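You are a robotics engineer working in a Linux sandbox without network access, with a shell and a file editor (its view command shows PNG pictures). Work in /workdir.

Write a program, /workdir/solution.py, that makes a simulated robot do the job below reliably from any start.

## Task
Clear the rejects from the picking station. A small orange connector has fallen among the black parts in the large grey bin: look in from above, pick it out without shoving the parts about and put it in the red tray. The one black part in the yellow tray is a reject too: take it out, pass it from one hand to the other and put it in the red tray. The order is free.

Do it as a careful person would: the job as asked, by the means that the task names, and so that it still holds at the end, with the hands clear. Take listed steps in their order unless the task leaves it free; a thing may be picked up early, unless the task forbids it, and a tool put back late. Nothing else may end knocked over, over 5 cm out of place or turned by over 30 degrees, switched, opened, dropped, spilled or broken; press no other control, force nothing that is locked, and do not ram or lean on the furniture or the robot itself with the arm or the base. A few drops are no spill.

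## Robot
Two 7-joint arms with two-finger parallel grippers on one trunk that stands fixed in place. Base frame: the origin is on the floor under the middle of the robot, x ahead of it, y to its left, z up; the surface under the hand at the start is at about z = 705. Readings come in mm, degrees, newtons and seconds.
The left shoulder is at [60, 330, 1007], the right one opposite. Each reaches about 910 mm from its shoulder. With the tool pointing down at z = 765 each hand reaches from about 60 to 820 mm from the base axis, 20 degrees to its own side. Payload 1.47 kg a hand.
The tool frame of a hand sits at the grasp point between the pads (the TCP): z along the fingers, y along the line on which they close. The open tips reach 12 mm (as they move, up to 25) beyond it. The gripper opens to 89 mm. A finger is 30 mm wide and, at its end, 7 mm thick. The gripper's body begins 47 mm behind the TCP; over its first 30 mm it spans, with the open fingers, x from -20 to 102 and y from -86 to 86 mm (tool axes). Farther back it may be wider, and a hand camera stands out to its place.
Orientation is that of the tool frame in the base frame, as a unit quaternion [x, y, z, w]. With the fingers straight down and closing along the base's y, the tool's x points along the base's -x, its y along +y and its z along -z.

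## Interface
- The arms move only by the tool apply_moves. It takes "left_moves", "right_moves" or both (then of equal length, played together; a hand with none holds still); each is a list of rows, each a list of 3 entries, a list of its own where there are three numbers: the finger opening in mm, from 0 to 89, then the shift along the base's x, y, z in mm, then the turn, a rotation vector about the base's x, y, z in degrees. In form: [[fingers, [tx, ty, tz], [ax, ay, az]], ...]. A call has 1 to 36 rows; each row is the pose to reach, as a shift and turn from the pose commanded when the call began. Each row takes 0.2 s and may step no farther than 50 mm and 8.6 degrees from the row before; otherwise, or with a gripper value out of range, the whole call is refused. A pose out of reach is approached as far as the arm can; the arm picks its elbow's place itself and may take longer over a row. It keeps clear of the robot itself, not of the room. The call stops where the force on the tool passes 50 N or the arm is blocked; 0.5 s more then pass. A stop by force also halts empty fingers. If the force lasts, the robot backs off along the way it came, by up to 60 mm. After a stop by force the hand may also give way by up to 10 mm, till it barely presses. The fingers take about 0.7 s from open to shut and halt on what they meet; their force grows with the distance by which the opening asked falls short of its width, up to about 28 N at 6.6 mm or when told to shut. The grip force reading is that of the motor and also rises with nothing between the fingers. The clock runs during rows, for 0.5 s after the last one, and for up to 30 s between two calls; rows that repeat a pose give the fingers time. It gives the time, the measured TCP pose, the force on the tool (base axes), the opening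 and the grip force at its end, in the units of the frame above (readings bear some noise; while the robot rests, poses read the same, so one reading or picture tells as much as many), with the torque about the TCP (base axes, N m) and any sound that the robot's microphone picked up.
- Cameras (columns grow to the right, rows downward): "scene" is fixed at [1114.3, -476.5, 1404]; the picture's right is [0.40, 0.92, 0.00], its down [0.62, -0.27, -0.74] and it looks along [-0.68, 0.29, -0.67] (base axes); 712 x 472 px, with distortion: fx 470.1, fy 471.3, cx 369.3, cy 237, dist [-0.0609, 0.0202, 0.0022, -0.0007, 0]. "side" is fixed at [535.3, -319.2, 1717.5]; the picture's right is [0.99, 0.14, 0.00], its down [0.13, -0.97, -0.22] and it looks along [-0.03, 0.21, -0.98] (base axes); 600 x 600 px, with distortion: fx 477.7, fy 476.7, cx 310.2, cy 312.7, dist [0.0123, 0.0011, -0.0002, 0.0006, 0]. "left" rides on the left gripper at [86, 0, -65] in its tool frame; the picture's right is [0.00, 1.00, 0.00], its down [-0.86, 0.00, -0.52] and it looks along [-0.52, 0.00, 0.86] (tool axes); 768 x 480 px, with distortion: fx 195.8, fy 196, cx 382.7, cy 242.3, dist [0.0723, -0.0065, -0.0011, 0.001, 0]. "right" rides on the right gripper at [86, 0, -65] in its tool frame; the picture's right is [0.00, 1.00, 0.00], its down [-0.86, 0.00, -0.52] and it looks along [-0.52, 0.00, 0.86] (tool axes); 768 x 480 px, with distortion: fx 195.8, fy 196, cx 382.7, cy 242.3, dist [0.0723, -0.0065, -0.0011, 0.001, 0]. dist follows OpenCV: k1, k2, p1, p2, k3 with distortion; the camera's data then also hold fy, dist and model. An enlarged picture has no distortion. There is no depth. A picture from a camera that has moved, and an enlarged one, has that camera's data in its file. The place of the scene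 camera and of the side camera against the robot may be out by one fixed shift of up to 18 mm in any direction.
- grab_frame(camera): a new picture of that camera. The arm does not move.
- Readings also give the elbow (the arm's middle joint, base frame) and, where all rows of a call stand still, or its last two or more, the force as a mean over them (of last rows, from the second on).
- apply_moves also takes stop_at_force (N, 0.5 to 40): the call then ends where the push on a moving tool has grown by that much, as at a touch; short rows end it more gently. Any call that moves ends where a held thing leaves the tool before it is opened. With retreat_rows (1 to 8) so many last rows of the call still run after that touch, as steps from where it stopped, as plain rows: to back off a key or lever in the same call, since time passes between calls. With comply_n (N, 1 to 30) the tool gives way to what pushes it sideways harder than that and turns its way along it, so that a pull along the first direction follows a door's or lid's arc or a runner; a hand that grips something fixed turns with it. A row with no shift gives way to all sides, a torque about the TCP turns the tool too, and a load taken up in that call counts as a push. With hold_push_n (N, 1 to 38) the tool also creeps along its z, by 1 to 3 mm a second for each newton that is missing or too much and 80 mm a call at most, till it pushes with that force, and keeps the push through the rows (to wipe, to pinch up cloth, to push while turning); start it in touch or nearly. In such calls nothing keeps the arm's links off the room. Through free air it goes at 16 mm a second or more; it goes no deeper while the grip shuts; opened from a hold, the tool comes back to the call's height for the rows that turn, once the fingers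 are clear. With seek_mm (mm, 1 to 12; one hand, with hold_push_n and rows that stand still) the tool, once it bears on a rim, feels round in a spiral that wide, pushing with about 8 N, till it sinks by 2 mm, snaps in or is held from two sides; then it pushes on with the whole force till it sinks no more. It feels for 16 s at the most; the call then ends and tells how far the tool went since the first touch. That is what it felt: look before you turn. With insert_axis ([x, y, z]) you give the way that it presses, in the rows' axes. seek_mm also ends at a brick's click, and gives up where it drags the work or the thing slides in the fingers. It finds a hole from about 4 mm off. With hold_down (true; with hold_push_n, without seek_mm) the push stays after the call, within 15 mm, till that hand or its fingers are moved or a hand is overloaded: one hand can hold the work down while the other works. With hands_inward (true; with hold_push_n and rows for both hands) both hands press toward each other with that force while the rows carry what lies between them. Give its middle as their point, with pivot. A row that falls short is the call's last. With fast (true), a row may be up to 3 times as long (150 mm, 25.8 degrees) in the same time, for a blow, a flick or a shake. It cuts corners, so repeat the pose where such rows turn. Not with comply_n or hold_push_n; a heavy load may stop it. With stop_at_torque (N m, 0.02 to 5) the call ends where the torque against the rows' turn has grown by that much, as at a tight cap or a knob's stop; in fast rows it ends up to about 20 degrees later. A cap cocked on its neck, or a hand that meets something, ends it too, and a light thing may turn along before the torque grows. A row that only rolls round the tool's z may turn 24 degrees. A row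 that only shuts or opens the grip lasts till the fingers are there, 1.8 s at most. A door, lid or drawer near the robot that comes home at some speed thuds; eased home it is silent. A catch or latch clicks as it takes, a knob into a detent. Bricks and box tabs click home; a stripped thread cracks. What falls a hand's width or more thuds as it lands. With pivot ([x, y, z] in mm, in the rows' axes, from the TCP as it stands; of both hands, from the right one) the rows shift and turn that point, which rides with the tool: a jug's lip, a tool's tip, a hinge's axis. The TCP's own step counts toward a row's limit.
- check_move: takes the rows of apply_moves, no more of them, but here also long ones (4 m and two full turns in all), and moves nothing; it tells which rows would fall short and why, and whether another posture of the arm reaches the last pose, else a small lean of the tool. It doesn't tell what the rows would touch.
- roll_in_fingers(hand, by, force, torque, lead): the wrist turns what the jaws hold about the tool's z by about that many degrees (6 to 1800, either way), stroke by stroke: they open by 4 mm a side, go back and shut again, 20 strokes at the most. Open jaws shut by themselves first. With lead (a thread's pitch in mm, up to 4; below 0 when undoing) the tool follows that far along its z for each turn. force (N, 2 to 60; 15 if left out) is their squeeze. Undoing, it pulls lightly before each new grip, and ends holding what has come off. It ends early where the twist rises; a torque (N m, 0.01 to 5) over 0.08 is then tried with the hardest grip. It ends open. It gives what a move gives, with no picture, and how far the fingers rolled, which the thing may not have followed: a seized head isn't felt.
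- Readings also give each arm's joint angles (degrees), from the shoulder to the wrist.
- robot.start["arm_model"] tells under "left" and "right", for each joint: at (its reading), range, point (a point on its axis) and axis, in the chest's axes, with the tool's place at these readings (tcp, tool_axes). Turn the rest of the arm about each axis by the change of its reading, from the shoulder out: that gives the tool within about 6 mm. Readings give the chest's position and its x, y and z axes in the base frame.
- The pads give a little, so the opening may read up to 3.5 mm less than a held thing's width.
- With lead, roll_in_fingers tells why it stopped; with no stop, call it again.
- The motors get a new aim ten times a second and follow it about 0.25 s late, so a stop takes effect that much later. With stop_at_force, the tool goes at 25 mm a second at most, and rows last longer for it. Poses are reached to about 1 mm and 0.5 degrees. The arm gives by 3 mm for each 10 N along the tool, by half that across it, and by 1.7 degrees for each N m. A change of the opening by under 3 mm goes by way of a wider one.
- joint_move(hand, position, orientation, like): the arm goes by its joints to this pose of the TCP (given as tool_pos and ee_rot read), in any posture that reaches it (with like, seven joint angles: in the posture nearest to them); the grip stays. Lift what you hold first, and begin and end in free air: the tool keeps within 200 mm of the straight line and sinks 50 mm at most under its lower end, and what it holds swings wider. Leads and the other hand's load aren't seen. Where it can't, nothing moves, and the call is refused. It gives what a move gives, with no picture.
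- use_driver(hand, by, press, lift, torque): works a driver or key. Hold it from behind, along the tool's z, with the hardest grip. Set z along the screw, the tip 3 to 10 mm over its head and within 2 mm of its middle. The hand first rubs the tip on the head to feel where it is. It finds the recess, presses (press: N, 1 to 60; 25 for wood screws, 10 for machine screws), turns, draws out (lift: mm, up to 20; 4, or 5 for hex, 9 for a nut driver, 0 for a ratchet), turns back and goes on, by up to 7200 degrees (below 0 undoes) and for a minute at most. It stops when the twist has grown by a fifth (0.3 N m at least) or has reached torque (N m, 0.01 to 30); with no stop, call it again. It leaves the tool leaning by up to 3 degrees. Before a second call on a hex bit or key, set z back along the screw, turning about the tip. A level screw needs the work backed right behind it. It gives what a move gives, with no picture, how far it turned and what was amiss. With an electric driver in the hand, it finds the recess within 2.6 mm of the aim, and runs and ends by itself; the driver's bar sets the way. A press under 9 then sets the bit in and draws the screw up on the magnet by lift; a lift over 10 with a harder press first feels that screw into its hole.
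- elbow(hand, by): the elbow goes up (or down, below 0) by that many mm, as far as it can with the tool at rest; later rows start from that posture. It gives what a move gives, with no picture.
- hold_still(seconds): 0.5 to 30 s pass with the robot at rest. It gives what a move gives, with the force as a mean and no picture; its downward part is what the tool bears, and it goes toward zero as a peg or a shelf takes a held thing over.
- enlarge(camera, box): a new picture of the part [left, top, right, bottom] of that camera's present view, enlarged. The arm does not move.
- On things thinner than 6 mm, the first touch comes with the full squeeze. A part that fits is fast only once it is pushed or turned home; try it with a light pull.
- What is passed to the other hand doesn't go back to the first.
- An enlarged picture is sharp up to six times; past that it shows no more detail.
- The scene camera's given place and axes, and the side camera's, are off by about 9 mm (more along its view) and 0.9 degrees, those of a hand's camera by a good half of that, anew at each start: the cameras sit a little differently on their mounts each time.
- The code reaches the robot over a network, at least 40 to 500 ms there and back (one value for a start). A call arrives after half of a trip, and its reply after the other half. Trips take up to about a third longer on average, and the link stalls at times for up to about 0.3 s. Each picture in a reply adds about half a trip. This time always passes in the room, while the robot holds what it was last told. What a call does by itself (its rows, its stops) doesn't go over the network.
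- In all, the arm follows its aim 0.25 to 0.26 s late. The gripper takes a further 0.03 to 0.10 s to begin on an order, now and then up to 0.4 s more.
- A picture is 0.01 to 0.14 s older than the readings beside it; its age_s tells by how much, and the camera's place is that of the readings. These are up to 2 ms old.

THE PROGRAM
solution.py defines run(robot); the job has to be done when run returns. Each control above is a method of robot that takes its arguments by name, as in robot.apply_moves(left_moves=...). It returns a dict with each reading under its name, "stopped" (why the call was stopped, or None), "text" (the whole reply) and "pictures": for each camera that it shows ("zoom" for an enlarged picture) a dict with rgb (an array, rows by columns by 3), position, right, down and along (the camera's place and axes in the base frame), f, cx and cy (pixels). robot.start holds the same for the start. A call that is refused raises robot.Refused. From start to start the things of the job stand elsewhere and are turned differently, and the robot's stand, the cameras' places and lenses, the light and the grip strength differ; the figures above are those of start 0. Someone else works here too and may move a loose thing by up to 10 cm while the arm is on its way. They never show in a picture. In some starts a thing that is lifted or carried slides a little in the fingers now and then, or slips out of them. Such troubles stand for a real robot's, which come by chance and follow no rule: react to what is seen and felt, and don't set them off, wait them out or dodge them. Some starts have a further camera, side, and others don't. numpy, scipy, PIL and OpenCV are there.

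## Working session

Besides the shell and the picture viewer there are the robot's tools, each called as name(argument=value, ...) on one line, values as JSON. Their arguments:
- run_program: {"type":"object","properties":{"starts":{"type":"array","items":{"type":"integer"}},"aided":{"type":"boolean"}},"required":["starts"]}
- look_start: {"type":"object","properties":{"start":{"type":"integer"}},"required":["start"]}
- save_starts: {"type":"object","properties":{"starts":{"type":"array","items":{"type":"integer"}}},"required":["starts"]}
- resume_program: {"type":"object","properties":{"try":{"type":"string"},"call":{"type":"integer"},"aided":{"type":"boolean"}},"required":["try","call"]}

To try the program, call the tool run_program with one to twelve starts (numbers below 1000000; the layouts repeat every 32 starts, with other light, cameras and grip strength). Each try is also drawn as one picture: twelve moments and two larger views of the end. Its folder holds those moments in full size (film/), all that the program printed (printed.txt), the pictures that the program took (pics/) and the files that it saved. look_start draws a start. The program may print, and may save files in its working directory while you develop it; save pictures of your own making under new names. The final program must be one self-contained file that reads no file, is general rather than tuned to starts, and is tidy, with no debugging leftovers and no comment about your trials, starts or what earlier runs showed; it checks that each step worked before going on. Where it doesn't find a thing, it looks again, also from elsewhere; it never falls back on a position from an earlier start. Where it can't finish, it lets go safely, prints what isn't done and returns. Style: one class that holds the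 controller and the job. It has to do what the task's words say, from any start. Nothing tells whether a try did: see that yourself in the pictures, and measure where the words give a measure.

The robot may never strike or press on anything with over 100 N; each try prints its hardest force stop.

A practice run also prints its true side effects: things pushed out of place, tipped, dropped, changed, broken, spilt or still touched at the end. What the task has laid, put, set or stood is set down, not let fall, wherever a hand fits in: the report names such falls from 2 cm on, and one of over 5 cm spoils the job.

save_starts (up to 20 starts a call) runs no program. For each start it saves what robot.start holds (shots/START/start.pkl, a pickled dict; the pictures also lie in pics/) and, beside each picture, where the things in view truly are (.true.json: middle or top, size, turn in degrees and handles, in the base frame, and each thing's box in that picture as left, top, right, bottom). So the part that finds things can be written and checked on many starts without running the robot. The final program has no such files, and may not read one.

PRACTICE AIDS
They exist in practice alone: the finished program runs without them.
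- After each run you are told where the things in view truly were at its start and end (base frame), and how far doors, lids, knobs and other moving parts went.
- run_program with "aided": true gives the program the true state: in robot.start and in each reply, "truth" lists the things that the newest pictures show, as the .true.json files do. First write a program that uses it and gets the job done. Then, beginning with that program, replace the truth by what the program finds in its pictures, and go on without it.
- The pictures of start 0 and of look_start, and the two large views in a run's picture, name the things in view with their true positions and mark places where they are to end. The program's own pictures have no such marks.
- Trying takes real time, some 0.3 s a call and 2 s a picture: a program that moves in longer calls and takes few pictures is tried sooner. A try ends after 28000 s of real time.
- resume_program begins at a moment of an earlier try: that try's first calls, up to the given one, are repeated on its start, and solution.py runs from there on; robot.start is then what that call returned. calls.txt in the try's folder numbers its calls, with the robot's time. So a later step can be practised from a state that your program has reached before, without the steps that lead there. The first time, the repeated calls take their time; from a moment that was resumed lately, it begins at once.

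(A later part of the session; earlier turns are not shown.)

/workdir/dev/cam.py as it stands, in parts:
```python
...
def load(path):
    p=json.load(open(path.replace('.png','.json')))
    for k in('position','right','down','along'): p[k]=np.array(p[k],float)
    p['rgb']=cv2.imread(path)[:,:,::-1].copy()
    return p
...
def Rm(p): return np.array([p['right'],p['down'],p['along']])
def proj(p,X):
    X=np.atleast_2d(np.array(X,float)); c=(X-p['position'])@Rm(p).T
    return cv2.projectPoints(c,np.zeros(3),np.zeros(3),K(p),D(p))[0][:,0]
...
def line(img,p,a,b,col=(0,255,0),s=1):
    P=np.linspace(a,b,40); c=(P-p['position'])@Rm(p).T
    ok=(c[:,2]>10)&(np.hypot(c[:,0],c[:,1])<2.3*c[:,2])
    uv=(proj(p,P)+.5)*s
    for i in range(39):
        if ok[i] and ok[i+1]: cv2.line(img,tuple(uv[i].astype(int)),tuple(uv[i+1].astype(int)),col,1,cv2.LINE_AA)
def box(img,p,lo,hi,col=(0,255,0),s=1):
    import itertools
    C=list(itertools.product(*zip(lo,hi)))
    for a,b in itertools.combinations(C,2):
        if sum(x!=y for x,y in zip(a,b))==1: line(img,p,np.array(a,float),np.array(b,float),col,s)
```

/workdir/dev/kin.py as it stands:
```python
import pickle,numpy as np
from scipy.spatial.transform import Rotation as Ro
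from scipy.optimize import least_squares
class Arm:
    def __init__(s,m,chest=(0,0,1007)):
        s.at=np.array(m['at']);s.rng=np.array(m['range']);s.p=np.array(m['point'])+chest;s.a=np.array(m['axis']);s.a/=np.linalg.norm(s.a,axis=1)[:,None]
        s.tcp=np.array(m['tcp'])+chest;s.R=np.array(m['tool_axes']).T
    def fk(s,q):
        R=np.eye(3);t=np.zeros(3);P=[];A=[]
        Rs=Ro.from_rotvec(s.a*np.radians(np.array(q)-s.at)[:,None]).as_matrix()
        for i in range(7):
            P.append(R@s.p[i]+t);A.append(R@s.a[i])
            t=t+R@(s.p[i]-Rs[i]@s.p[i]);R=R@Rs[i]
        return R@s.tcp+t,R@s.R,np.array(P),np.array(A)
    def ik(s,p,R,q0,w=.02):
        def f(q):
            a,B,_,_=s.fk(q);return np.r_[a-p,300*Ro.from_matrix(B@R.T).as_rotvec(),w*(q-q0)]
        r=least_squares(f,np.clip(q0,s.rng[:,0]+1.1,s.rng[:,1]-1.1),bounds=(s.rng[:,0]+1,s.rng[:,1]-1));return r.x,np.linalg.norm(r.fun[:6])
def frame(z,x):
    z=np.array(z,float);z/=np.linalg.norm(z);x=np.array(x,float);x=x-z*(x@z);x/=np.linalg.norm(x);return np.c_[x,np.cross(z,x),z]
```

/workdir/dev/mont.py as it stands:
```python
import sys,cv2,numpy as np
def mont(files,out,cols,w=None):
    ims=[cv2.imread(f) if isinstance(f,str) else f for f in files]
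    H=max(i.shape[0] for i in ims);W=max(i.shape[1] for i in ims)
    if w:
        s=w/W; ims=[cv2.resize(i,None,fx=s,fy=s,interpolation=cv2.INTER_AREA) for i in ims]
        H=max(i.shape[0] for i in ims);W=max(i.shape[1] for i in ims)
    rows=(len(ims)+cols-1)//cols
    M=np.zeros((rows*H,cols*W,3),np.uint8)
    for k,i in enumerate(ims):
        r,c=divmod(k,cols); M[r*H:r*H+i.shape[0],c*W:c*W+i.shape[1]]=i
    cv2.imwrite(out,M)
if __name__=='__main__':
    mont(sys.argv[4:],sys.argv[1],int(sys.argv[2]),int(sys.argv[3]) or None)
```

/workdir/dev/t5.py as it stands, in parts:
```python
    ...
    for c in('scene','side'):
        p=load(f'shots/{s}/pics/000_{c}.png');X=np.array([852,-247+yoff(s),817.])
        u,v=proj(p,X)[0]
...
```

```bash
cd /workdir; P=runs/004_start17/pics; python3 dev/mont.py dev/m1.png 3 600 $P/{010_right,014_right,017_right,021_right,022_zoom,034_right,035_zoom,031_zoom,055_left}.png
```

```text
(no output)
```

View /workdir/dev/m1.png

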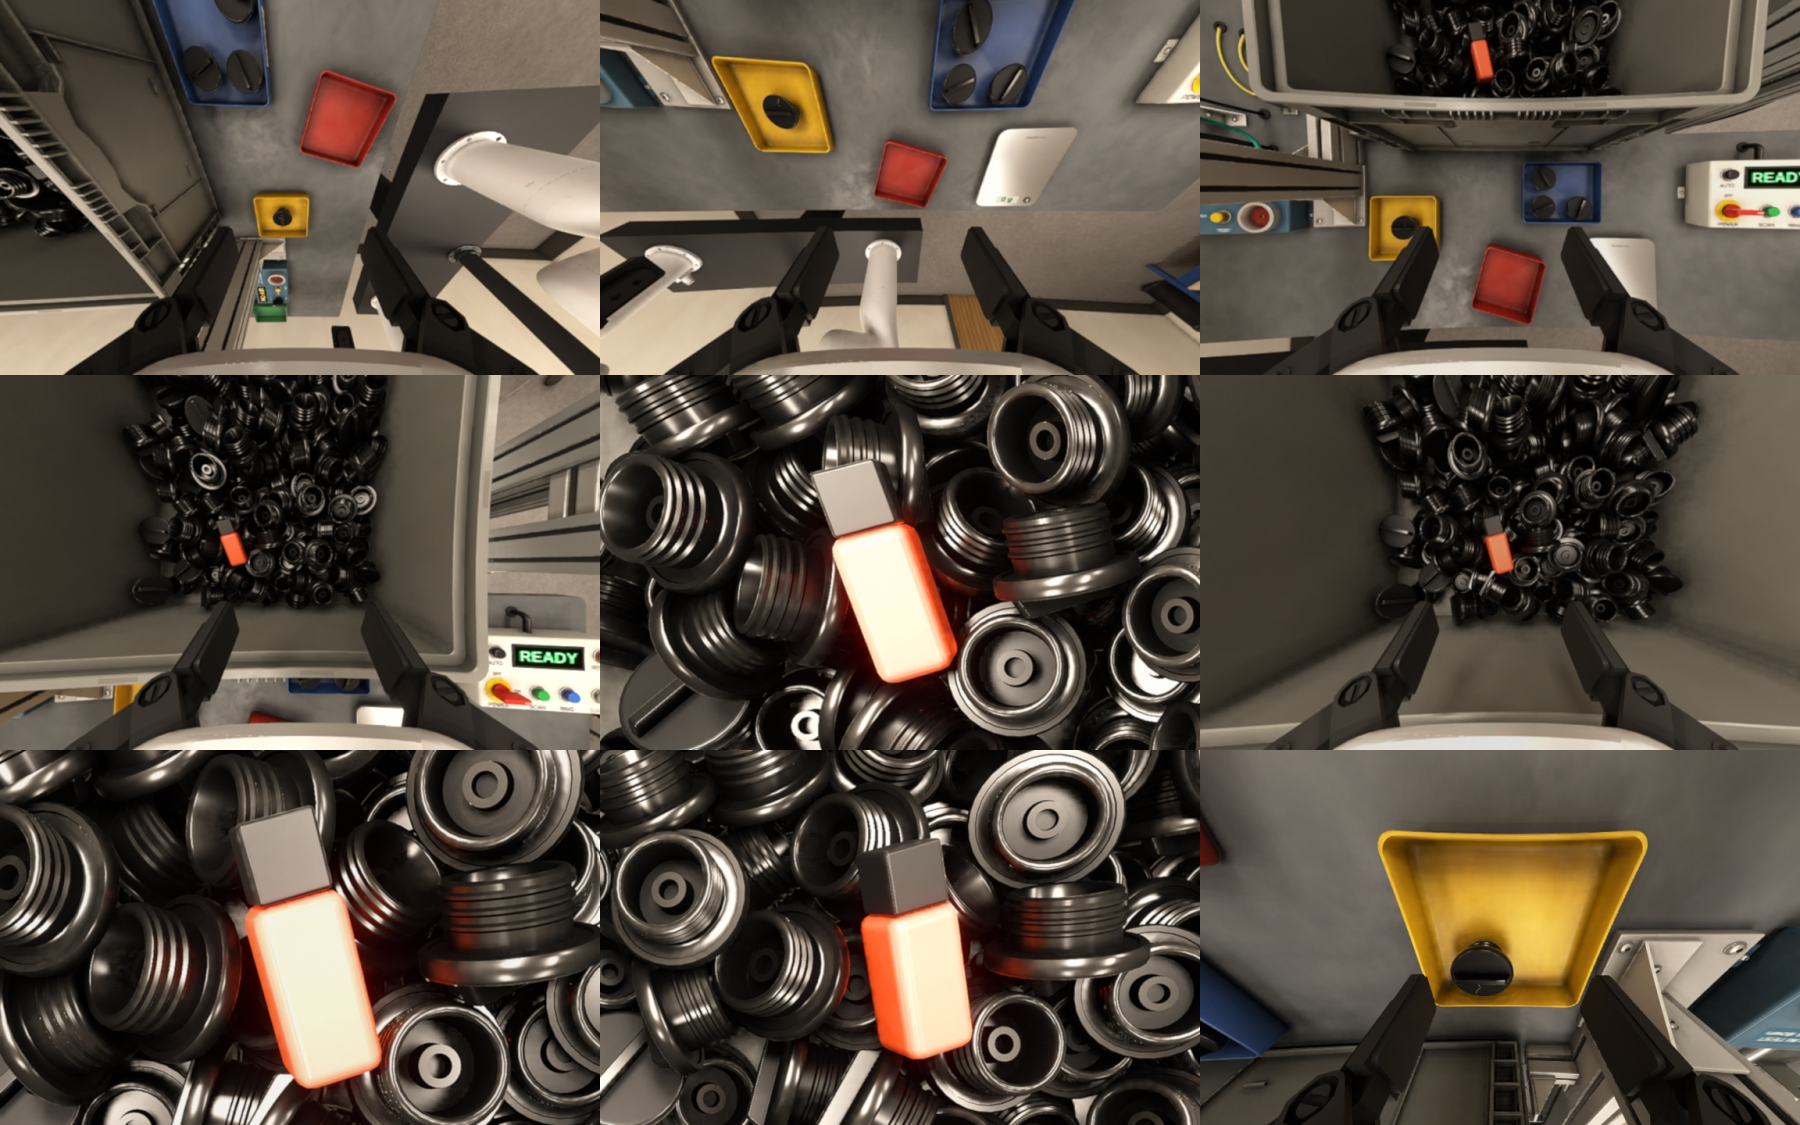

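```bash
cd /workdir; cat > dev/ba.py <<'E'
import sys,itertools; sys.path.insert(0,'dev')
from cam import *
from kin import *
np.set_printoptions(precision=2,suppress=True,linewidth=150)
def fix(e,x):
    p=dict(e['pic']); R=e['L' if e['cam']=='left' else 'R'][1]
    C=Rm(p).T; p['position']=p['position']+C@x[:3]; C=C@Ro.from_rotvec(x[3:],degrees=True).as_matrix()
    p['right'],p['down'],p['along']=C.T; return p
def feats(p,z=720):
    xs=np.arange(150,1150,1.25);ys=np.arange(-900,500,1.25);X,Y=np.meshgrid(xs,ys);P=np.stack([X,Y,0*X+z],-1).reshape(-1,3)
    c=(P-p['position'])@Rm(p).T;x,y=c[:,0]/c[:,2],c[:,1]/c[:,2]; r2=x*x+y*y;d=p['dist'];k=1+d[0]*r2+d[1]*r2*r2
    u=(x*k+2*d[2]*x*y+d[3]*(r2+2*x*x))*p['f']+p['cx'];v=(y*k+d[2]*(r2+2*y*y)+2*d[3]*x*y)*p['fy']+p['cy']
    bad=(c[:,2]<10)|(r2>4);u[bad]=-9;u=u.reshape(X.shape).astype(np.float32);v=v.reshape(X.shape).astype(np.float32)
    g=cv2.cvtColor(p['rgb'],cv2.COLOR_RGB2GRAY);g=(255*(g/255)**.7).astype(np.uint8);im=cv2.remap(g,u,v,cv2.INTER_CUBIC)[::-1]
    m=((u>5)&(u<762)&(v>5)&(v<420)).astype(np.uint8)[::-1]
    k,de=cv2.SIFT_create(contrastThreshold=.015,enable_precise_upscale=True).detectAndCompute(im,m.copy())
    q=np.array([a.pt for a in k]);P=np.c_[150+q[:,0]*1.25,ys[-1]-q[:,1]*1.25,np.full(len(q),z)]
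    c=(P-p['position'])@Rm(p).T
    return c/np.linalg.norm(c,axis=1)[:,None],de
def ba(E):
    F=[feats(e['pic']) for e in E];M=[]
    for i,j in itertools.combinations(range(len(E)),2):
        m=[a for a,b in cv2.BFMatcher().knnMatch(F[i][1],F[j][1],k=2) if a.distance<.7*b.distance]
        if len(m)>3 and np.linalg.norm(E[i]['pic']['position']-E[j]['pic']['position'])>40: M.append((i,j,F[i][0][[a.queryIdx for a in m]],F[j][0][[a.trainIdx for a in m]]))
    def res(x):
        P=[fix(e,x) for e in E];o=[]
        for i,j,a,b in M:
            a=a@Rm(P[i]);b=b@Rm(P[j]);t=P[j]['position']-P[i]['position'];t/=np.linalg.norm(t)
            o.append(196*np.einsum('ij,ij->i',np.cross(t,a),b)/np.sqrt((np.cross(t,a)**2).sum(1)+(np.cross(t,b)**2).sum(1)))
        return np.r_[np.concatenate(o),x[:3]/30,x[3:]/3]
    x=np.zeros(6)
    for s in(4,1,.4): r=least_squares(res,x,loss='cauchy',f_scale=s);x=r.x
    e=res(x);ok=abs(e)<1;cov=np.linalg.inv(r.jac.T@r.jac)*.3**2
    print(x,'n',len(e),ok.sum(),np.median(abs(e)),np.sqrt(np.diag(cov)));return x
if __name__=='__main__':
    out={}
    for s in(17,4):
        L=pickle.load(open(f'runs/004_start{s}/log.pkl','rb'))
        for c in('right','left'):
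            if (s,c)==(4,'right'):continue
            E=[e for e in L if e['cam']==c and 'dist' in e['pic'] and e['tag'] not in('l60','l30')]
            out[s,c]=ba(E)
    pickle.dump(out,open('dev/ba.pkl','wb'))
E
time python3 dev/ba.py
cat > dev/t6.py <<'E'
import sys; sys.path.insert(0,'dev')
from ba import *
from mont import mont
B=pickle.load(open('dev/ba.pkl','rb'));ims=[]
for (s,c),tag,g,tip in [((17,'right'),'rt',89,12),((17,'left'),'l1',89,12),((4,'left'),'l60',60,21),((4,'left'),'l30',30,24)]:
    e=[e for e in pickle.load(open(f'runs/004_start{s}/log.pkl','rb')) if e['tag']==tag][0];p=fix(e,B[s,c]);T,R=e['L' if c=='left' else 'R']
    print(R.T@(e['pic']['position']-T),Rm(e['pic'])@R)
    im=cv2.resize((255*(p['rgb'][:,:,::-1]/255.)**.55).astype(np.uint8),None,fx=3,fy=3,interpolation=cv2.INTER_CUBIC)
    C=list(itertools.product((-15,15),(g/2,g/2+7),(tip-45,tip)))
    for a,b in itertools.combinations(C,2):
        if sum(x!=y for x,y in zip(a,b))==1:
            for sg in(1,-1): line(im,p,T+R@(np.array(a)*[1,sg,1]),T+R@(np.array(b)*[1,sg,1]),s=3)
    ims.append(im[255*3:415*3,215*3:545*3])
mont(ims,'dev/m1.png',2)
E
python3 dev/t6.py
```

```text
[-1.19  1.45 -0.55  0.26  0.39 -0.19] n 1442 986 0.4190033868490808 [0.35 2.04 2.24 0.04 0.02 0.03]
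[-5.31  3.05 19.42 -0.24  0.15 -0.26] n 583 327 0.598221717692806 [0.39 0.5  0.5  0.05 0.06 0.07]
[ 4.71 -0.33 10.52 -0.13  0.16  0.12] n 716 408 0.5679942470328816 [0.3  0.37 0.39 0.04 0.05 0.05]
[ 84.56  -0.53 -64.99] [[ 0.    1.    0.  ]
 [-0.86  0.   -0.51]
 [-0.51  0.    0.86]]
[ 85.76  -0.35 -65.46] [[ 0.    1.   -0.  ]
 [-0.85  0.   -0.52]
 [-0.52  0.    0.85]]
[ 87.14  -0.07 -65.55] [[-0.    1.   -0.  ]
 [-0.86 -0.   -0.52]
 [-0.52 -0.    0.86]]
[ 87.26  -0.09 -65.25] [[-0.    1.   -0.  ]
 [-0.86 -0.   -0.52]
 [-0.52 -0.    0.86]]
real	0m7.693s
user	0m10.906s
sys	0m1.008s
```

View /workdir/dev/m1.png

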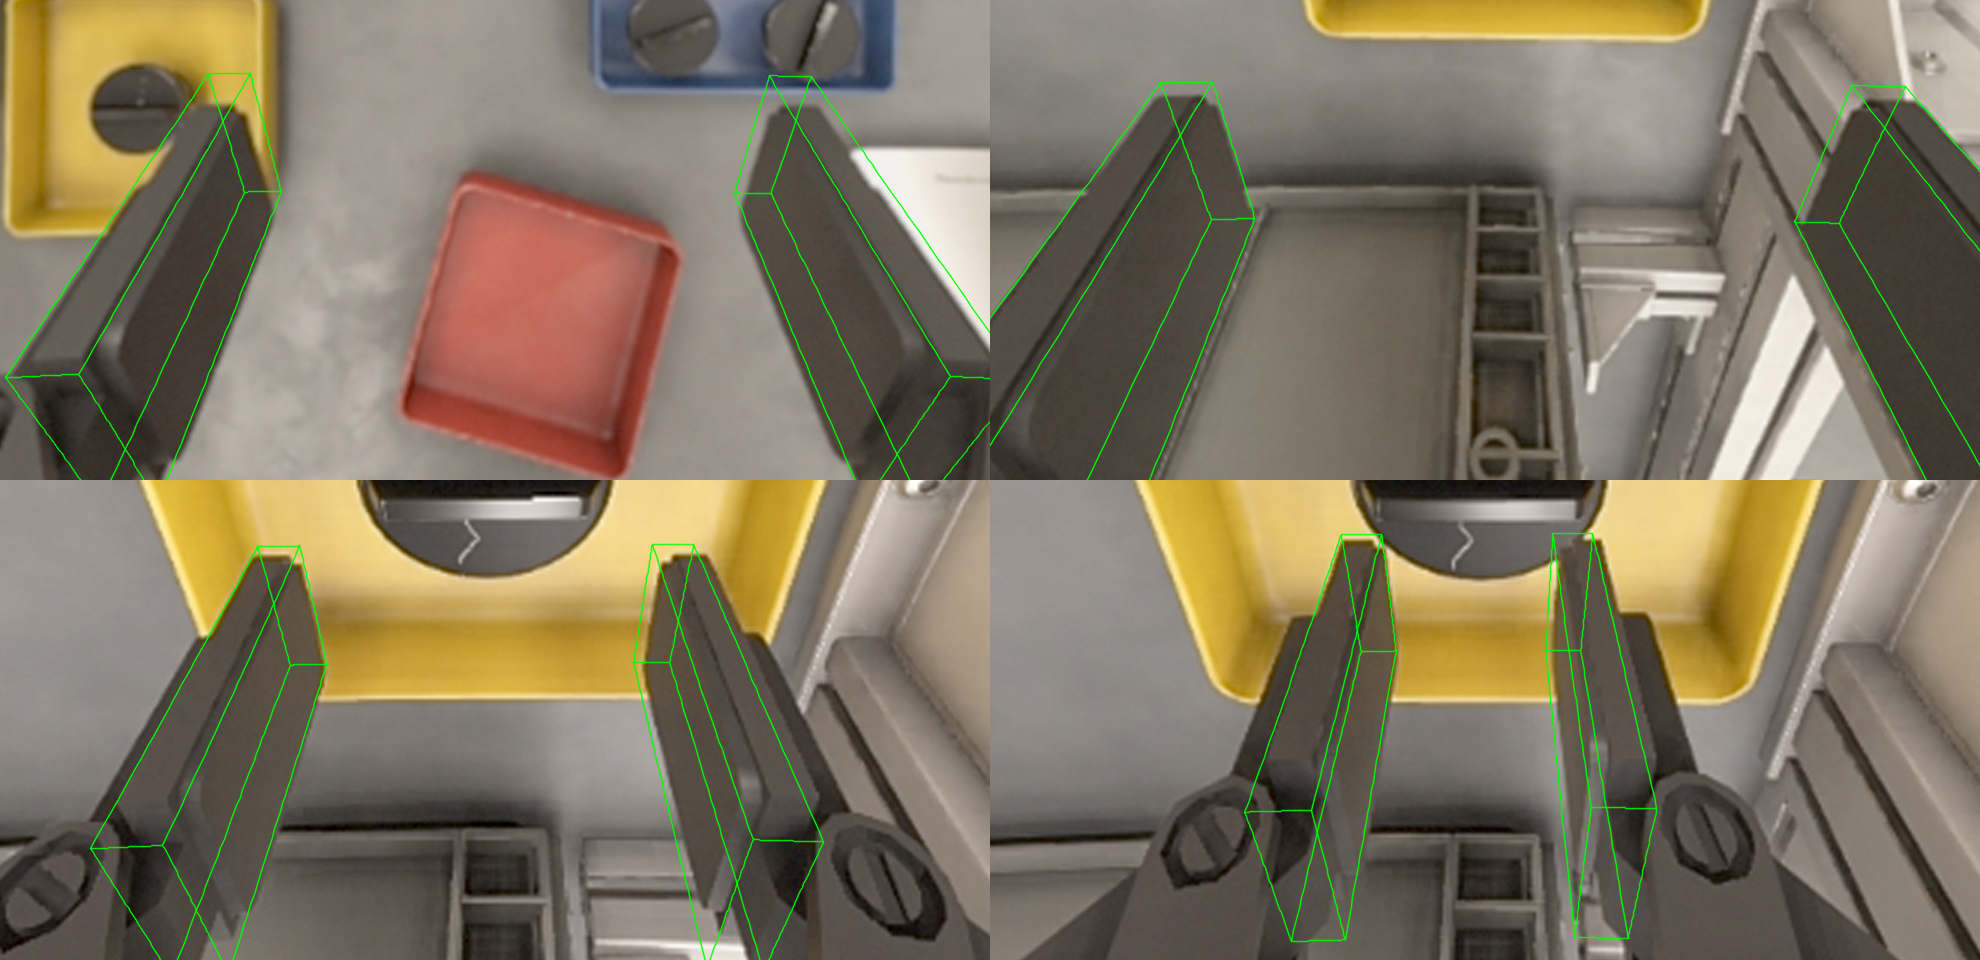

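```bash
cd /workdir; cat > dev/t7.py <<'E'
import sys; sys.path.insert(0,'dev')
from ba import *
B=pickle.load(open('dev/ba.pkl','rb'))
L=pickle.load(open(f'runs/004_start17/log.pkl','rb'))
for e in L:
    if e['cam'] in('left','right') and 'dist' in e['pic']:
        T,R=e['L' if e['cam']=='left' else 'R'];print(e['tag'],R.T@(e['pic']['position']-T),(Rm(e['pic'])@R)[2]*1000,e['pic']['age_s'])
A=np.linspace(0,2*np.pi,32,endpoint=False);U=np.c_[np.cos(A),np.sin(A)]
obs=[]
for e in L:
    if e['tag'] in('bin0','bin1','bin2','bin3'):
        p=fix(e,B[17,'right']);f=cv2.resize(p['rgb'].astype(np.float32),None,fx=4,fy=4,interpolation=cv2.INTER_CUBIC)
        ch=f[...,0]-f[...,1:].max(-1)
        n,l,st,ce=cv2.connectedComponentsWithStats((ch>50).astype(np.uint8));u,v=proj(p,[852,-347,820])[0]*4
        k=min((i for i in range(1,n) if st[i,4]>1000),key=lambda i:np.hypot(*(ce[i]-[u,v])))
        print(np.percentile(ch[l==k],[10,50,90]))
        ys,xs=np.nonzero(l==k);d=ray(p,np.c_[xs+.5,ys+.5]/4-.5)@Rm(p).T;obs.append((p,((d[:,:2]/d[:,2:])@U.T).max(0)))
def model(L,W,r):
    S=np.array([v for v in itertools.product((-1,0,1),repeat=3) if any(v)],float);S/=np.linalg.norm(S,axis=1)[:,None]
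    C=np.array(list(itertools.product((-1,1),repeat=3)))*[L/2-r,W/2-r,W/2-r]
    return (C[:,None]+r*S).reshape(-1,3)
def res(x):
    M=model(*x[6:9])@Ro.from_euler('ZYX',x[3:6],degrees=True).as_matrix().T+x[:3];out=[]
    for p,S in obs:
        c=(M-p['position'])@Rm(p).T;out+=[(((c[:,:2]/c[:,2:])@U.T).max(0)-S)*p['f']]
    return np.concatenate(out)
for pitch in(-14,14):
  for roll in(0,30,60):
    r=least_squares(res,[852,-347,817,12,pitch,roll,60,30,3],loss='soft_l1',f_scale=.5);print(r.x,r.cost)
E
python3 dev/t7.py
cat > dev/t8.py <<'E'
import sys,time; sys.path.insert(0,'dev')
from ba import *
from scipy.ndimage import map_coordinates
from scipy.optimize import minimize
from mont import mont
CP=np.array([86,0,-65.]);CA=np.array([[0,1,0],[-.856,0,-.5171],[-.5171,0,.856]])
def pj(c,p):
    x,y=c[...,0]/c[...,2],c[...,1]/c[...,2]; r2=x*x+y*y;d=p['dist'];k=1+d[0]*r2+d[1]*r2*r2
    return np.stack([(x*k+2*d[2]*x*y+d[3]*(r2+2*x*x))*p['f']+p['cx'],(y*k+d[2]*(r2+2*y*y)+2*d[3]*x*y)*p['fy']+p['cy']],-1)
def edges(m):
    tip,far,near,thick,inner=m;y=44.5+inner
    E=[([11,y,tip],[-11,y,tip],[0,0,1],12),([-far,y,tip-4],[-far,y,tip-36],[-1,0,0],16),([near,y+thick,tip-3],[near,y+thick,tip-36],[0,1,0],16),([near,y+2.5,tip-.5],[near,y+5.5,tip-.5],[0,0,1],4)]
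    P=np.concatenate([np.linspace(a,b,n) for a,b,_,n in E]);T=np.concatenate([[np.subtract(b,a)]*n for a,b,_,n in E]);N=np.concatenate([[o]*n for _,_,o,n in E])
    f=lambda v:np.r_[v,v*[1,-1,1]]
    return f(P),f(T),f(N)
def setup(pics,m):
    P,T,N=edges(m);p=pics[0];C=(P-CP)@CA.T
    t=pj(C+.01*T@CA.T,p)-pj(C,p);n=np.c_[-t[:,1],t[:,0]];n/=np.linalg.norm(n,axis=1)[:,None];n*=np.sign(((pj(C+N@CA.T,p)-pj(C,p))*n).sum(1))[:,None]
    G=[cv2.GaussianBlur(np.log(q['rgb'].astype(np.float32).mean(2)+8),(0,0),.6) for q in pics]
    def score(sh,rot=np.zeros(3),w=1.):
        uv=pj((C-sh[...,None,:])@Ro.from_rotvec(rot,degrees=True).as_matrix(),p);s=0
        for g in G:
            a,b=[map_coordinates(g,np.moveaxis((uv+k*n)[...,::-1],-1,0),order=1,mode='nearest') for k in(w,-w)]
            s=s+np.tanh(2.5*(a-b)).mean(-1)
        return s/len(G)
    return score,C
def calib(pics,m,rot=True):
    score,C=setup(pics,m)
    g=np.stack(np.meshgrid(np.arange(-14,14.1,1),np.arange(-14,14.1,1),np.arange(-28,28.1,2)),-1).reshape(-1,3)
    s=score(g,w=2);x=g[s.argmax()]
    r=minimize(lambda x:-score(x),x,method='Nelder-Mead',options=dict(initial_simplex=x+np.r_[np.zeros((1,3)),np.eye(3)],xatol=.02))
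    return r.x,-r.fun,C
if __name__=='__main__':
    B=pickle.load(open('dev/ba.pkl','rb'));m=(11.5,14.5,14.5,7,0)
    for (s,c),x in B.items():
        E=[e['pic'] for e in pickle.load(open(f'runs/004_start{s}/log.pkl','rb')) if e['cam']==c and 'dist' in e['pic'] and e['tag'] not in('l60','l30')]
        print(s,c,'BA',x,'equiv',x[:3]+np.cross(np.radians(x[3:]),[0,35,105]));t=time.time();print('  all',calib(E,m)[:2],time.time()-t)
        for e in E[:5]: print('     ',calib([e],m)[:2])
    ims=[]
    for s in range(22):
        for c in('left','right'):
            p=load(f'shots/{s}/pics/000_{c}.png');x,v,C=calib([p],m);print(s,c[0],x.round(1),round(v,2),end=' | ')
            im=(255*(p['rgb'][:,:,::-1]/255.)**.6).astype(np.uint8)
            for u in pj(C-x,p): im[int(u[1]+.5),int(u[0]+.5)]=(0,255,0)
            ims.append(im[270:420,200:570])
    mont(ims[:20],'dev/m1.png',5)
E
python3 dev/t8.py
```

```text
l0 [ 85.4  -0.2 -65.2] [-517.5    1.4  855.6] 0.033
r0 [ 88.1    0.67 -63.8 ] [-518.      3.41  855.39] 0.041
r90 [ 86.     1.62 -64.1 ] [-518.3     0.22  855.2 ] 0.041
r180 [ 85.17  -1.21 -64.28] [-516.79    1.37  856.06] 0.051
rt [ 84.56  -0.53 -64.99] [-514.1     0.15  857.69] 0.045
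bin0 [ 84.61  -0.56 -64.9 ] [-516.46   -1.17  856.25] 0.046
bin1 [ 84.6   -0.64 -64.68] [-517.49   -1.81  855.65] 0.032
bin2 [ 84.91   0.32 -64.84] [-517.58   -0.04  855.59] 0.038
bin3 [ 84.84   1.8  -64.87] [-516.98    0.65  856.  ] 0.031
l90 [ 86.49  -0.74 -65.28] [-517.82   -0.73  855.47] 0.039
lt [ 85.62  -0.31 -64.59] [-517.5     1.97  855.65] 0.052
l1 [ 85.76  -0.35 -65.46] [-520.02    2.5   854.13] 0.047
l2 [ 85.87  -0.2  -65.07] [-516.59    0.75  856.24] 0.052
l60 [ 85.77  -0.23 -65.67] [-517.29    1.96  855.84] 0.023
l30 [ 85.87  -0.52 -65.27] [-517.29    1.31  855.84] 0.05
[ 76.46 135.27 143.42]
[ 78.69 135.92 143.56]
[ 77.51 145.53 159.96]
[ 81.21  94.22 115.06]
[ 847.71 -346.9   816.52   14.93  -13.26   10.38   61.15   30.91    6.06] 4.392872616362968
[ 847.71 -346.9   816.52   14.93  -13.26   10.38   61.15   30.91    6.06] 4.392872616364441
[ 847.71 -346.9   816.52   14.93  -13.26   10.38   61.15   30.91    6.06] 4.392872616365142
[ 847.71 -346.9   816.52   14.93  -13.26   10.38   61.15   30.91    6.06] 4.392872616365073
[ 847.71 -346.9   816.52   14.93  -13.26   10.38   61.15   30.91    6.06] 4.392872616365501
[ 847.71 -346.9   816.52   14.93  -13.26  100.38   61.15   30.91    6.06] 4.3928726163639045
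17 right BA [-1.19  1.45 -0.55  0.26  0.39 -0.19] equiv [-0.37  0.97 -0.39]
  all (array([-0.38, -0.84,  3.15]), np.float64(0.48311692476272583)) 1.4887468814849854
      (array([2.42, 1.18, 9.51]), np.float64(0.5465938448905945))
      (array([-0.51, -1.12,  3.46]), np.float64(0.5680503845214844))
      (array([-0.33, -1.04,  3.32]), np.float64(0.6543800234794617))
      (array([-0.3 , -1.19,  3.29]), np.float64(0.7977383136749268))
      (array([-0.39, -0.8 ,  3.17]), np.float64(0.4635653793811798))
17 left BA [-5.31  3.05 19.42 -0.24  0.15 -0.26] equiv [-4.87  3.49 19.27]
  all (array([-4.99,  3.69, 19.77]), np.float64(0.6971047520637512)) 0.9983165264129639
      (array([-5.  ,  3.72, 19.79]), np.float64(0.7466871738433838))
      (array([-5.09,  3.81, 19.51]), np.float64(0.6408484578132629))
      (array([-4.96,  3.79, 19.6 ]), np.float64(0.7379026412963867))
      (array([-4.96,  3.72, 19.7 ]), np.float64(0.6798784732818604))
      (array([-4.93,  3.69, 19.81]), np.float64(0.7106717228889465))
4 left BA [ 4.71 -0.33 10.52 -0.13  0.16  0.12] equiv [ 4.92 -0.1  10.44]
  all (array([ 3.87, -1.15, 12.21]), np.float64(0.6860207319259644)) 1.3292696475982666
      (array([ 3.86, -1.07, 12.31]), np.float64(0.6735727190971375))
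      (array([ 3.91, -1.32, 12.18]), np.float64(0.7005155682563782))
      (array([ 3.88, -1.18, 12.23]), np.float64(0.7060597538948059))
      (array([ 3.88, -1.09, 12.23]), np.float64(0.6782606244087219))
      (array([ 3.84, -1.02, 11.95]), np.float64(0.691387951374054))
0 l [-4.2  3.  11.5] 0.72 | 0 r [-1.6  0.8 -0.4] 0.6 | 1 l [0.6 0.8 9.3] 0.55 | 1 r [-1.3  0.2 -4.2] 0.47 | 2 l [-0.2  0.1 -1.8] 0.59 | 2 r [0.1 2.1 5.3] 0.54 | 3 l [  5.2   1.5 -11.3] 0.64 | 3 r [-1.6 -1.2  6.6] 0.52 | 4 l [ 3.9 -0.9 12. ] 0.65 | 4 r [ 4.5  6.2 15.5] 0.73 | 5 l [-0.7 -0.5  6.9] 0.63 | 5 r [ 4.2 -1.2 17. ] 0.58 | 6 l [-8.2  2.   5.9] 0.56 | 6 r [3.9 1.9 3.1] 0.6 | 7 l [3.7 0.8 0.5] 0.54 | 7 r [-3.7  1.5  4. ] 0.49 | 8 l [-2.4  5.8  2.7] 0.7 | 8 r [-0.9  4.9 -4.4] 0.8 | 9 l [ 2.2  4.6 -6.3] 0.67 | 9 r [-5.2  1.8  6.9] 0.46 | 10 l [-3.  -0.7  9.8] 0.59 | 10 r [-4.4 -0.4  3.6] 0.67 | 11 l [-2.1 -1.7 -1.9] 0.5 | 11 r [-0.5  6.9 -6.3] 0.74 | 12 l [ 3.8 -1.1  3.7] 0.62 | 12 r [-0.4  3.2  2.8] 0.8 | 13 l [ 2.5 -0.3  0.8] 0.61 | 13 r [ 0.6 -3.   3.8] 0.47 | 14 l [-2.6 -2.2  5.3] 0.56 | 14 r [ 2.2  3.6 16. ] 0.77 | 15 l [-2.1  0.9  4. ] 0.68 | 15 r [-3.6  0.9  3.5] 0.55 | 16 l [ 1.9 -1.2 -2.2] 0.46 | 16 r [5.7 2.1 2.1] 0.57 | 17 l [-5.1  3.7 19.9] 0.69 | 17 r [-0.3 -1.2  3.1] 0.69 | 18 l [-0.1 -3.3  1.5] 0.48 | 18 r [-3.2 -3.2 13.8] 0.57 | 19 l [ 1.7  6.2 -0.9] 0.6 | 19 r [-3.4  3.1  3.7] 0.51 | 20 l [-1.2  6.8 -0.3] 0.6 | 20 r [-1.7 -1.6 -1.8] 0.57 | 21 l [-3.8  2.9  0.6] 0.59 | 21 r [ 5.7 -0.3  4.6] 0.71 | 
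```

View /workdir/dev/m1.png

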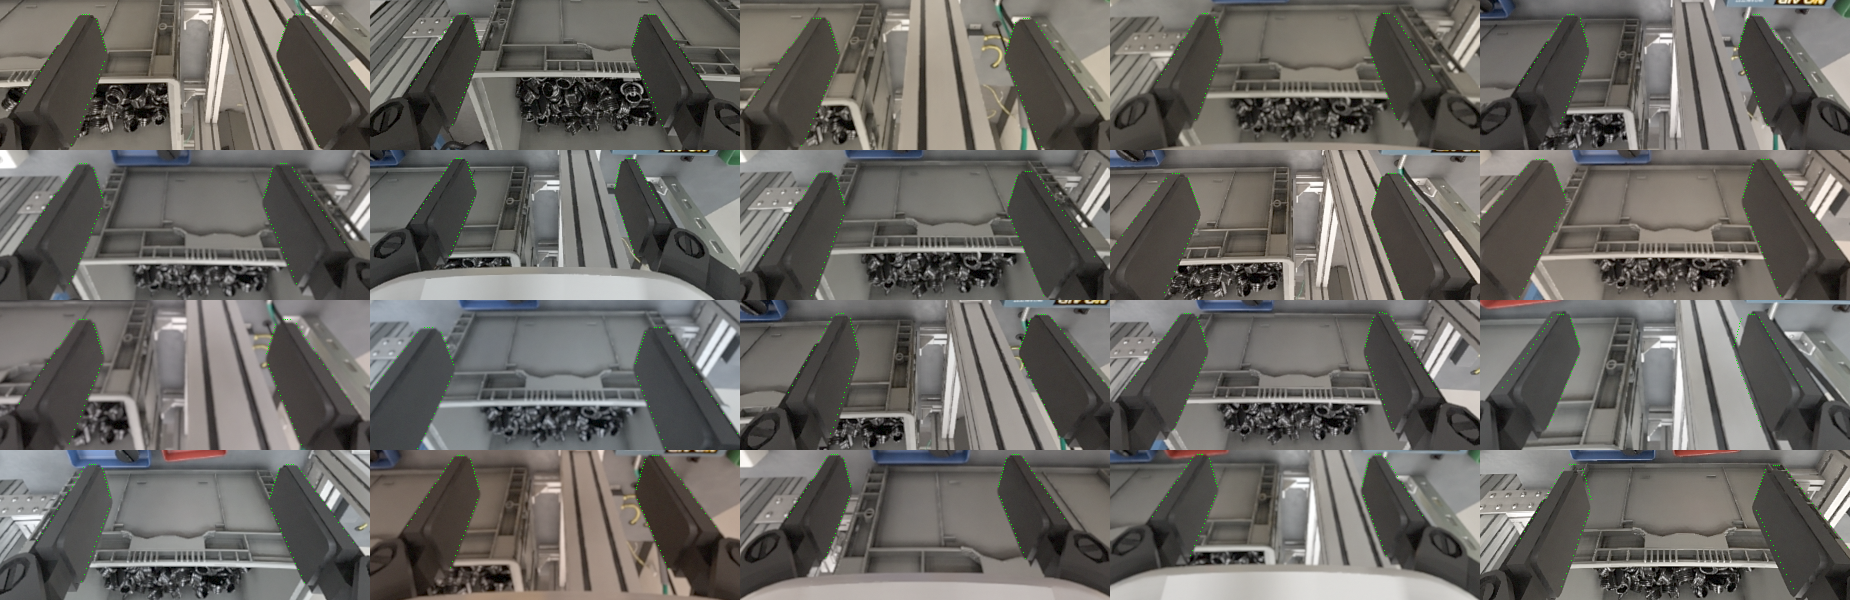

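```bash
cd /workdir; cat > dev/t9.py <<'E'
import sys,time; sys.path.insert(0,'dev')
from cam import *
import glob
np.set_printoptions(precision=2,suppress=True,linewidth=170)
def wb(rgb):
    f=rgb.astype(np.float32);mx=f.max(2);mn=f.min(2);m=(mx>50)&(mx<230)&(mx-mn<.3*mx)
    g=np.median(f[m]/f[m].mean(1,keepdims=True),0);return f/g,g
S={}
for s in range(22):
    for c in('scene','side','left','right'):
        p=load(f'shots/{s}/pics/000_{c}.png');f,g=wb(p['rgb']);h=cv2.cvtColor(f/255,cv2.COLOR_RGB2HSV);H=(h[...,0]+180)%360-180
        S.setdefault('g',[]).append(g)
        for t in json.load(open(f'shots/{s}/pics/000_{c}.true.json'))['things']:
            if 'box' in t and t['name'] in('red tray','yellow tray','orange connector','blue tray'):
                a,b,cc,d=np.maximum(t['box'],0);sl=np.s_[b:d,a:cc]
                lo,hi={'r':(-30,28),'o':(-30,28),'y':(28,70),'b':(-170,-100)}[t['name'][0]]
                m=(h[sl][...,1]>.35)&(h[sl][...,2]>.12)&(H[sl]>lo)&(H[sl]<hi)
                m=cv2.erode(m.astype(np.uint8),np.ones((3,3)))>0 if m.size else m
                if m.sum()>150: S.setdefault(t['name'],[]).append(np.r_[np.percentile(H[sl][m],[3,50,97]),np.percentile(h[sl][m][:,1],[3,50,97]),np.percentile(h[sl][m][:,2],[3,50,97])])
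for k,v in S.items(): print(k,len(v));print(np.percentile(v,[0,50,100],axis=0))
E
python3 dev/t9.py; python3 - <<'E'
import sys; sys.path.insert(0,'dev')
from ba import *
from mont import mont
L=pickle.load(open('runs/004_start17/log.pkl','rb'));ims=[]
for tag in('rt','bin0'):
    e=[e for e in L if e['tag']==tag][0];p=fix(e,np.r_[-.4,-.8,3.1,0,0,0]);im=cv2.resize((255*(p['rgb'][:,:,::-1]/255.)**.7).astype(np.uint8),None,fx=1.25,fy=1.25)
    for i in(0,22): box(im,p,[698+i,-710+i,943],[1298-i,-110-i,943.01],s=1.25)
    box(im,p,[570,-10,705],[650,70,1300],(0,0,255),s=1.25);box(im,p,[790,-880,705],[870,-800,1300],(0,0,255),s=1.25)
    ims.append(im)
mont(ims,'dev/m1.png',2)
E
```

```text
g 88
[[0.92 0.97 0.85]
 [1.04 1.   0.97]
 [1.17 1.02 1.08]]
orange connector 44
[[ 8.94 10.35 11.69  0.47  0.6   0.77  0.18  0.7   0.78]
 [10.28 12.14 13.25  0.62  0.7   0.91  0.3   0.85  0.93]
 [11.76 20.52 23.22  0.72  0.8   1.    0.51  1.02  1.02]]
red tray 88
[[-0.54  1.86  3.72  0.39  0.47  0.78  0.18  0.4   0.56]
 [ 1.84  3.3   4.63  0.51  0.61  0.84  0.28  0.55  0.71]
 [ 2.98  4.39  7.59  0.61  0.73  0.89  0.54  0.9   0.99]]
yellow tray 88
[[35.81 40.79 42.13  0.44  0.63  0.91  0.23  0.46  0.6 ]
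 [39.34 42.   44.37  0.56  0.72  0.94  0.37  0.65  0.8 ]
 [41.4  44.59 63.55  0.65  0.84  1.    0.56  0.98  1.02]]
blue tray 82
[[-140.75 -138.92 -136.58    0.37    0.44    0.65    0.13    0.2     0.29]
 [-140.05 -137.97 -135.27    0.39    0.53    0.71    0.16    0.31    0.53]
 [-139.26 -136.8  -133.04    0.59    0.72    0.8     0.23    0.45    0.73]]
```

View /workdir/dev/m1.png

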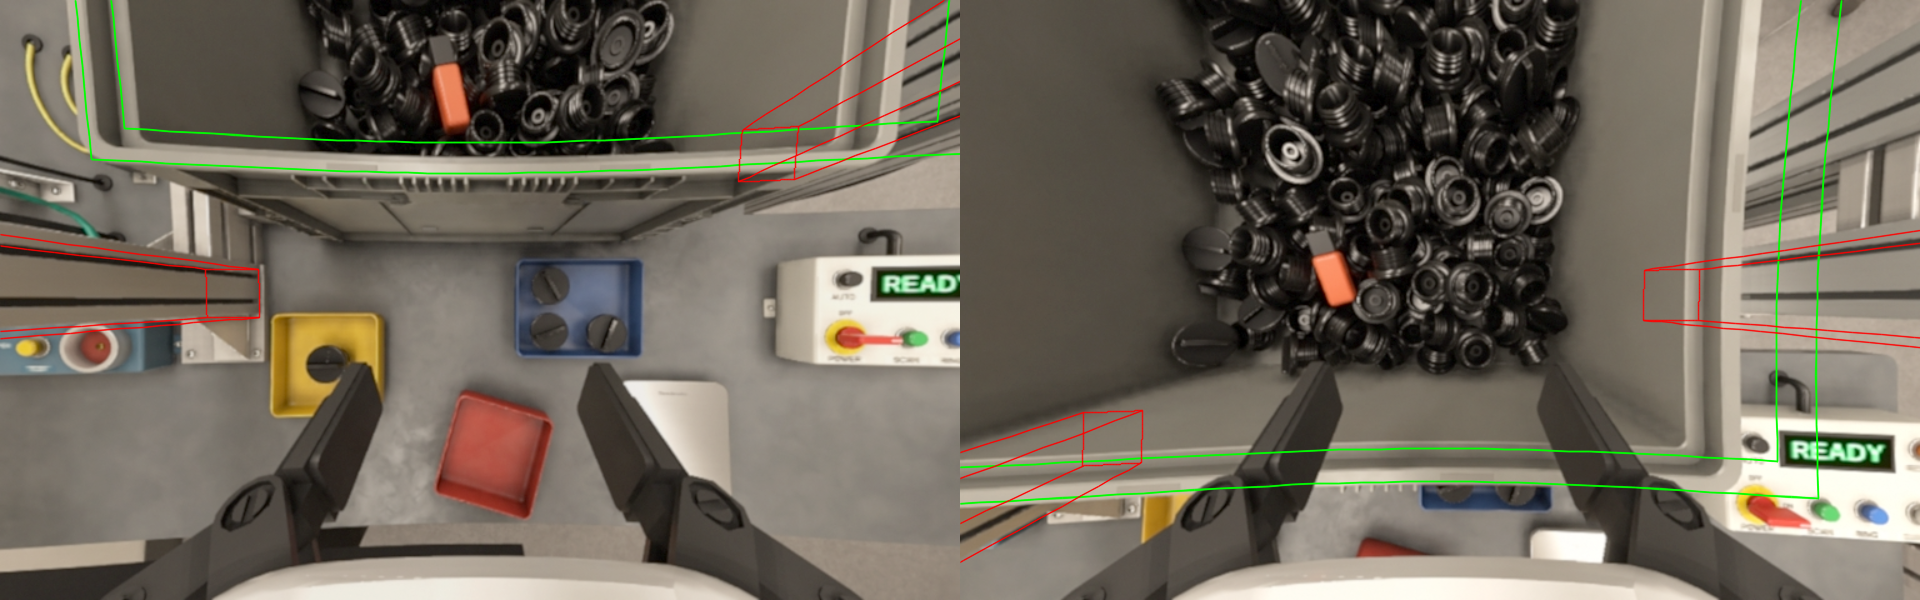

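```bash
cd /workdir; cat > dev/t10.py <<'E'
import sys,time; sys.path.insert(0,'dev')
from ba import *
from mont import mont
from scipy.ndimage import map_coordinates
L=pickle.load(open('runs/004_start17/log.pkl','rb'))
V={e['tag']:fix(e,np.r_[-.6,-.3,2.5,.26,.39,-.19]) for e in L if e['cam']=='right' and 'dist' in e['pic']}
def prof(p,P):
    c=(P-p['position'])@Rm(p).T; uv=proj(p,P.reshape(-1,3)).reshape(P.shape[:-1]+(2,))
    g=p['rgb'].astype(np.float32).mean(2);return np.nanmedian(map_coordinates(g,[uv[...,1],uv[...,0]],order=1,cval=np.nan),0)
ims=[]
import warnings;warnings.simplefilter('ignore')
for name,rng in(('near',np.arange(670,750,.5)),('left',np.arange(-160,-80,.5)),('right',np.arange(-710,-630,.5))):
    Z=np.arange(975,905,-.5);acc=[]
    for t in {'near':('r0','rt','bin1'),'left':('rt','bin2','r90'),'right':('rt','bin0','bin1')}[name]:
        T,ZZ,A=np.meshgrid(np.linspace(-600,-180,30) if name=='near' else np.linspace(730,800,10),Z,rng,indexing='ij')
        P=np.stack([A,T,ZZ] if name=='near' else [T,A,ZZ],-1);m=np.nan_to_num(prof(V[t],P));acc.append(np.clip(m/m.max()*255,0,255))
    im=cv2.resize(np.stack(acc,-1).astype(np.uint8),None,fx=3,fy=3)
    for i,a in enumerate(rng):
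        if a%10==0: cv2.line(im,(i*3,0),(i*3,999),(255,255,255),1); cv2.putText(im,str(int(a)),(i*3+2,12),0,.4,(255,255,255))
    for i,b in enumerate(Z):
        if b%10==0: cv2.line(im,(0,i*3),(999,i*3),(255,255,255),1); cv2.putText(im,str(int(b)),(2,i*3-2),0,.4,(255,255,255))
    ims.append(im)
mont(ims,'dev/m1.png',3)
ims=[]
def circ(im,p,c,r,col):
    a=np.linspace(0,2*np.pi,90);uv=proj(p,c+np.c_[r*np.cos(a),r*np.sin(a),0*a]);cv2.polylines(im,[uv.astype(np.int32)],True,col,1,cv2.LINE_AA)
from scipy.optimize import brentq
for f,c in(('runs/003_start5/pics/001_zoom.png',[500,-90,709]),('runs/004_start4/pics/056_zoom.png',[500,10,709])):
    p=load(f);im=(255*(p['rgb'][:,:,::-1]/255.)**.5).astype(np.uint8)
    if 'start4' in f: p=fix(dict(pic=p,cam='left',L=(0,0)),np.r_[4.3,-.6,11.3,-.13,.16,.12])
    else:
        d=ray(p,[347,220])[0];X=np.array(c)+[0,0,31];p['position']=X-d*np.linalg.norm(X-p['position'])
    for z,r,col in((31,30,(0,255,0)),(24,30,(0,255,255)),(0,21,(255,0,0)),(40,28,(0,0,255))): circ(im,p,np.array(c)+[0,0,z],r,col)
    u,v=proj(p,np.array(c)+[0,0,20])[0].astype(int);ims.append(cv2.resize(im[max(v-170,0):v+170,u-200:u+200],None,fx=1.5,fy=1.5))
mont(ims,'dev/m2.png',2)
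mont([cv2.imread('dev/m1.png'),cv2.imread('dev/m2.png')],'dev/m1.png',1)
E
python3 dev/t10.py
```

```text
Traceback (most recent call last):
  File "/workdir/dev/t10.py", line 29, in <module>
    p=load(f);im=(255*(p['rgb'][:,:,::-1]/255.)**.5).astype(np.uint8)
  File "/workdir/dev/cam.py", line 3, in load
    p=json.load(open(path.replace('.png','.json')))
                ~~~~^^^^^^^^^^^^^^^^^^^^^^^^^^^^^^
FileNotFoundError: [Errno 2] No such file or directory: 'runs/004_start4/pics/056_zoom.json'
```

View /workdir/dev/m1.png

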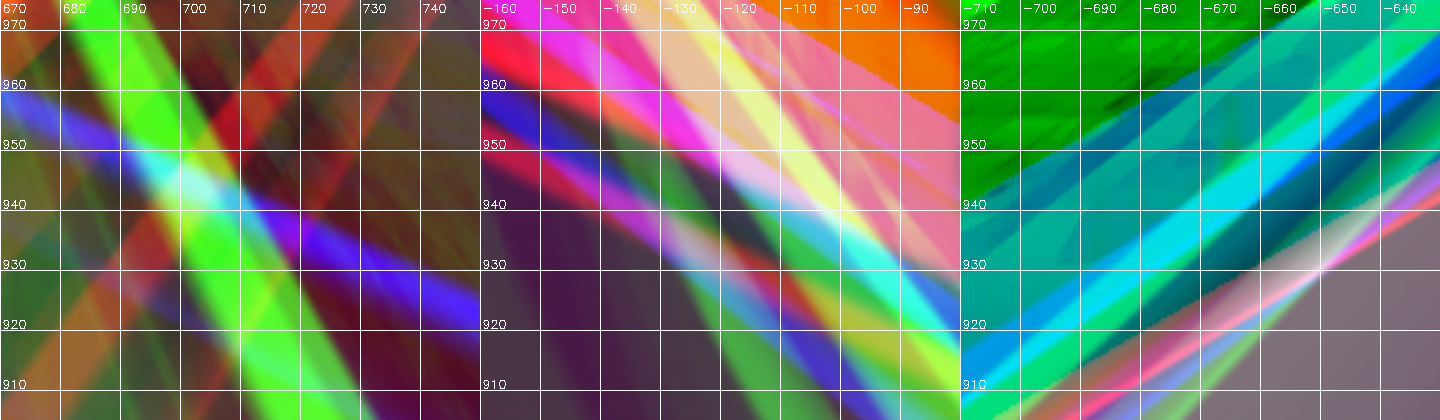

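```bash
cd /workdir; Z=$(ls runs/004_start4/pics/*zoom.png | tail -1); sed -i "s#runs/004_start4/pics/056_zoom.png#$Z#; \$d" dev/t10.py; python3 dev/t10.py
```

```text
(no output)
```

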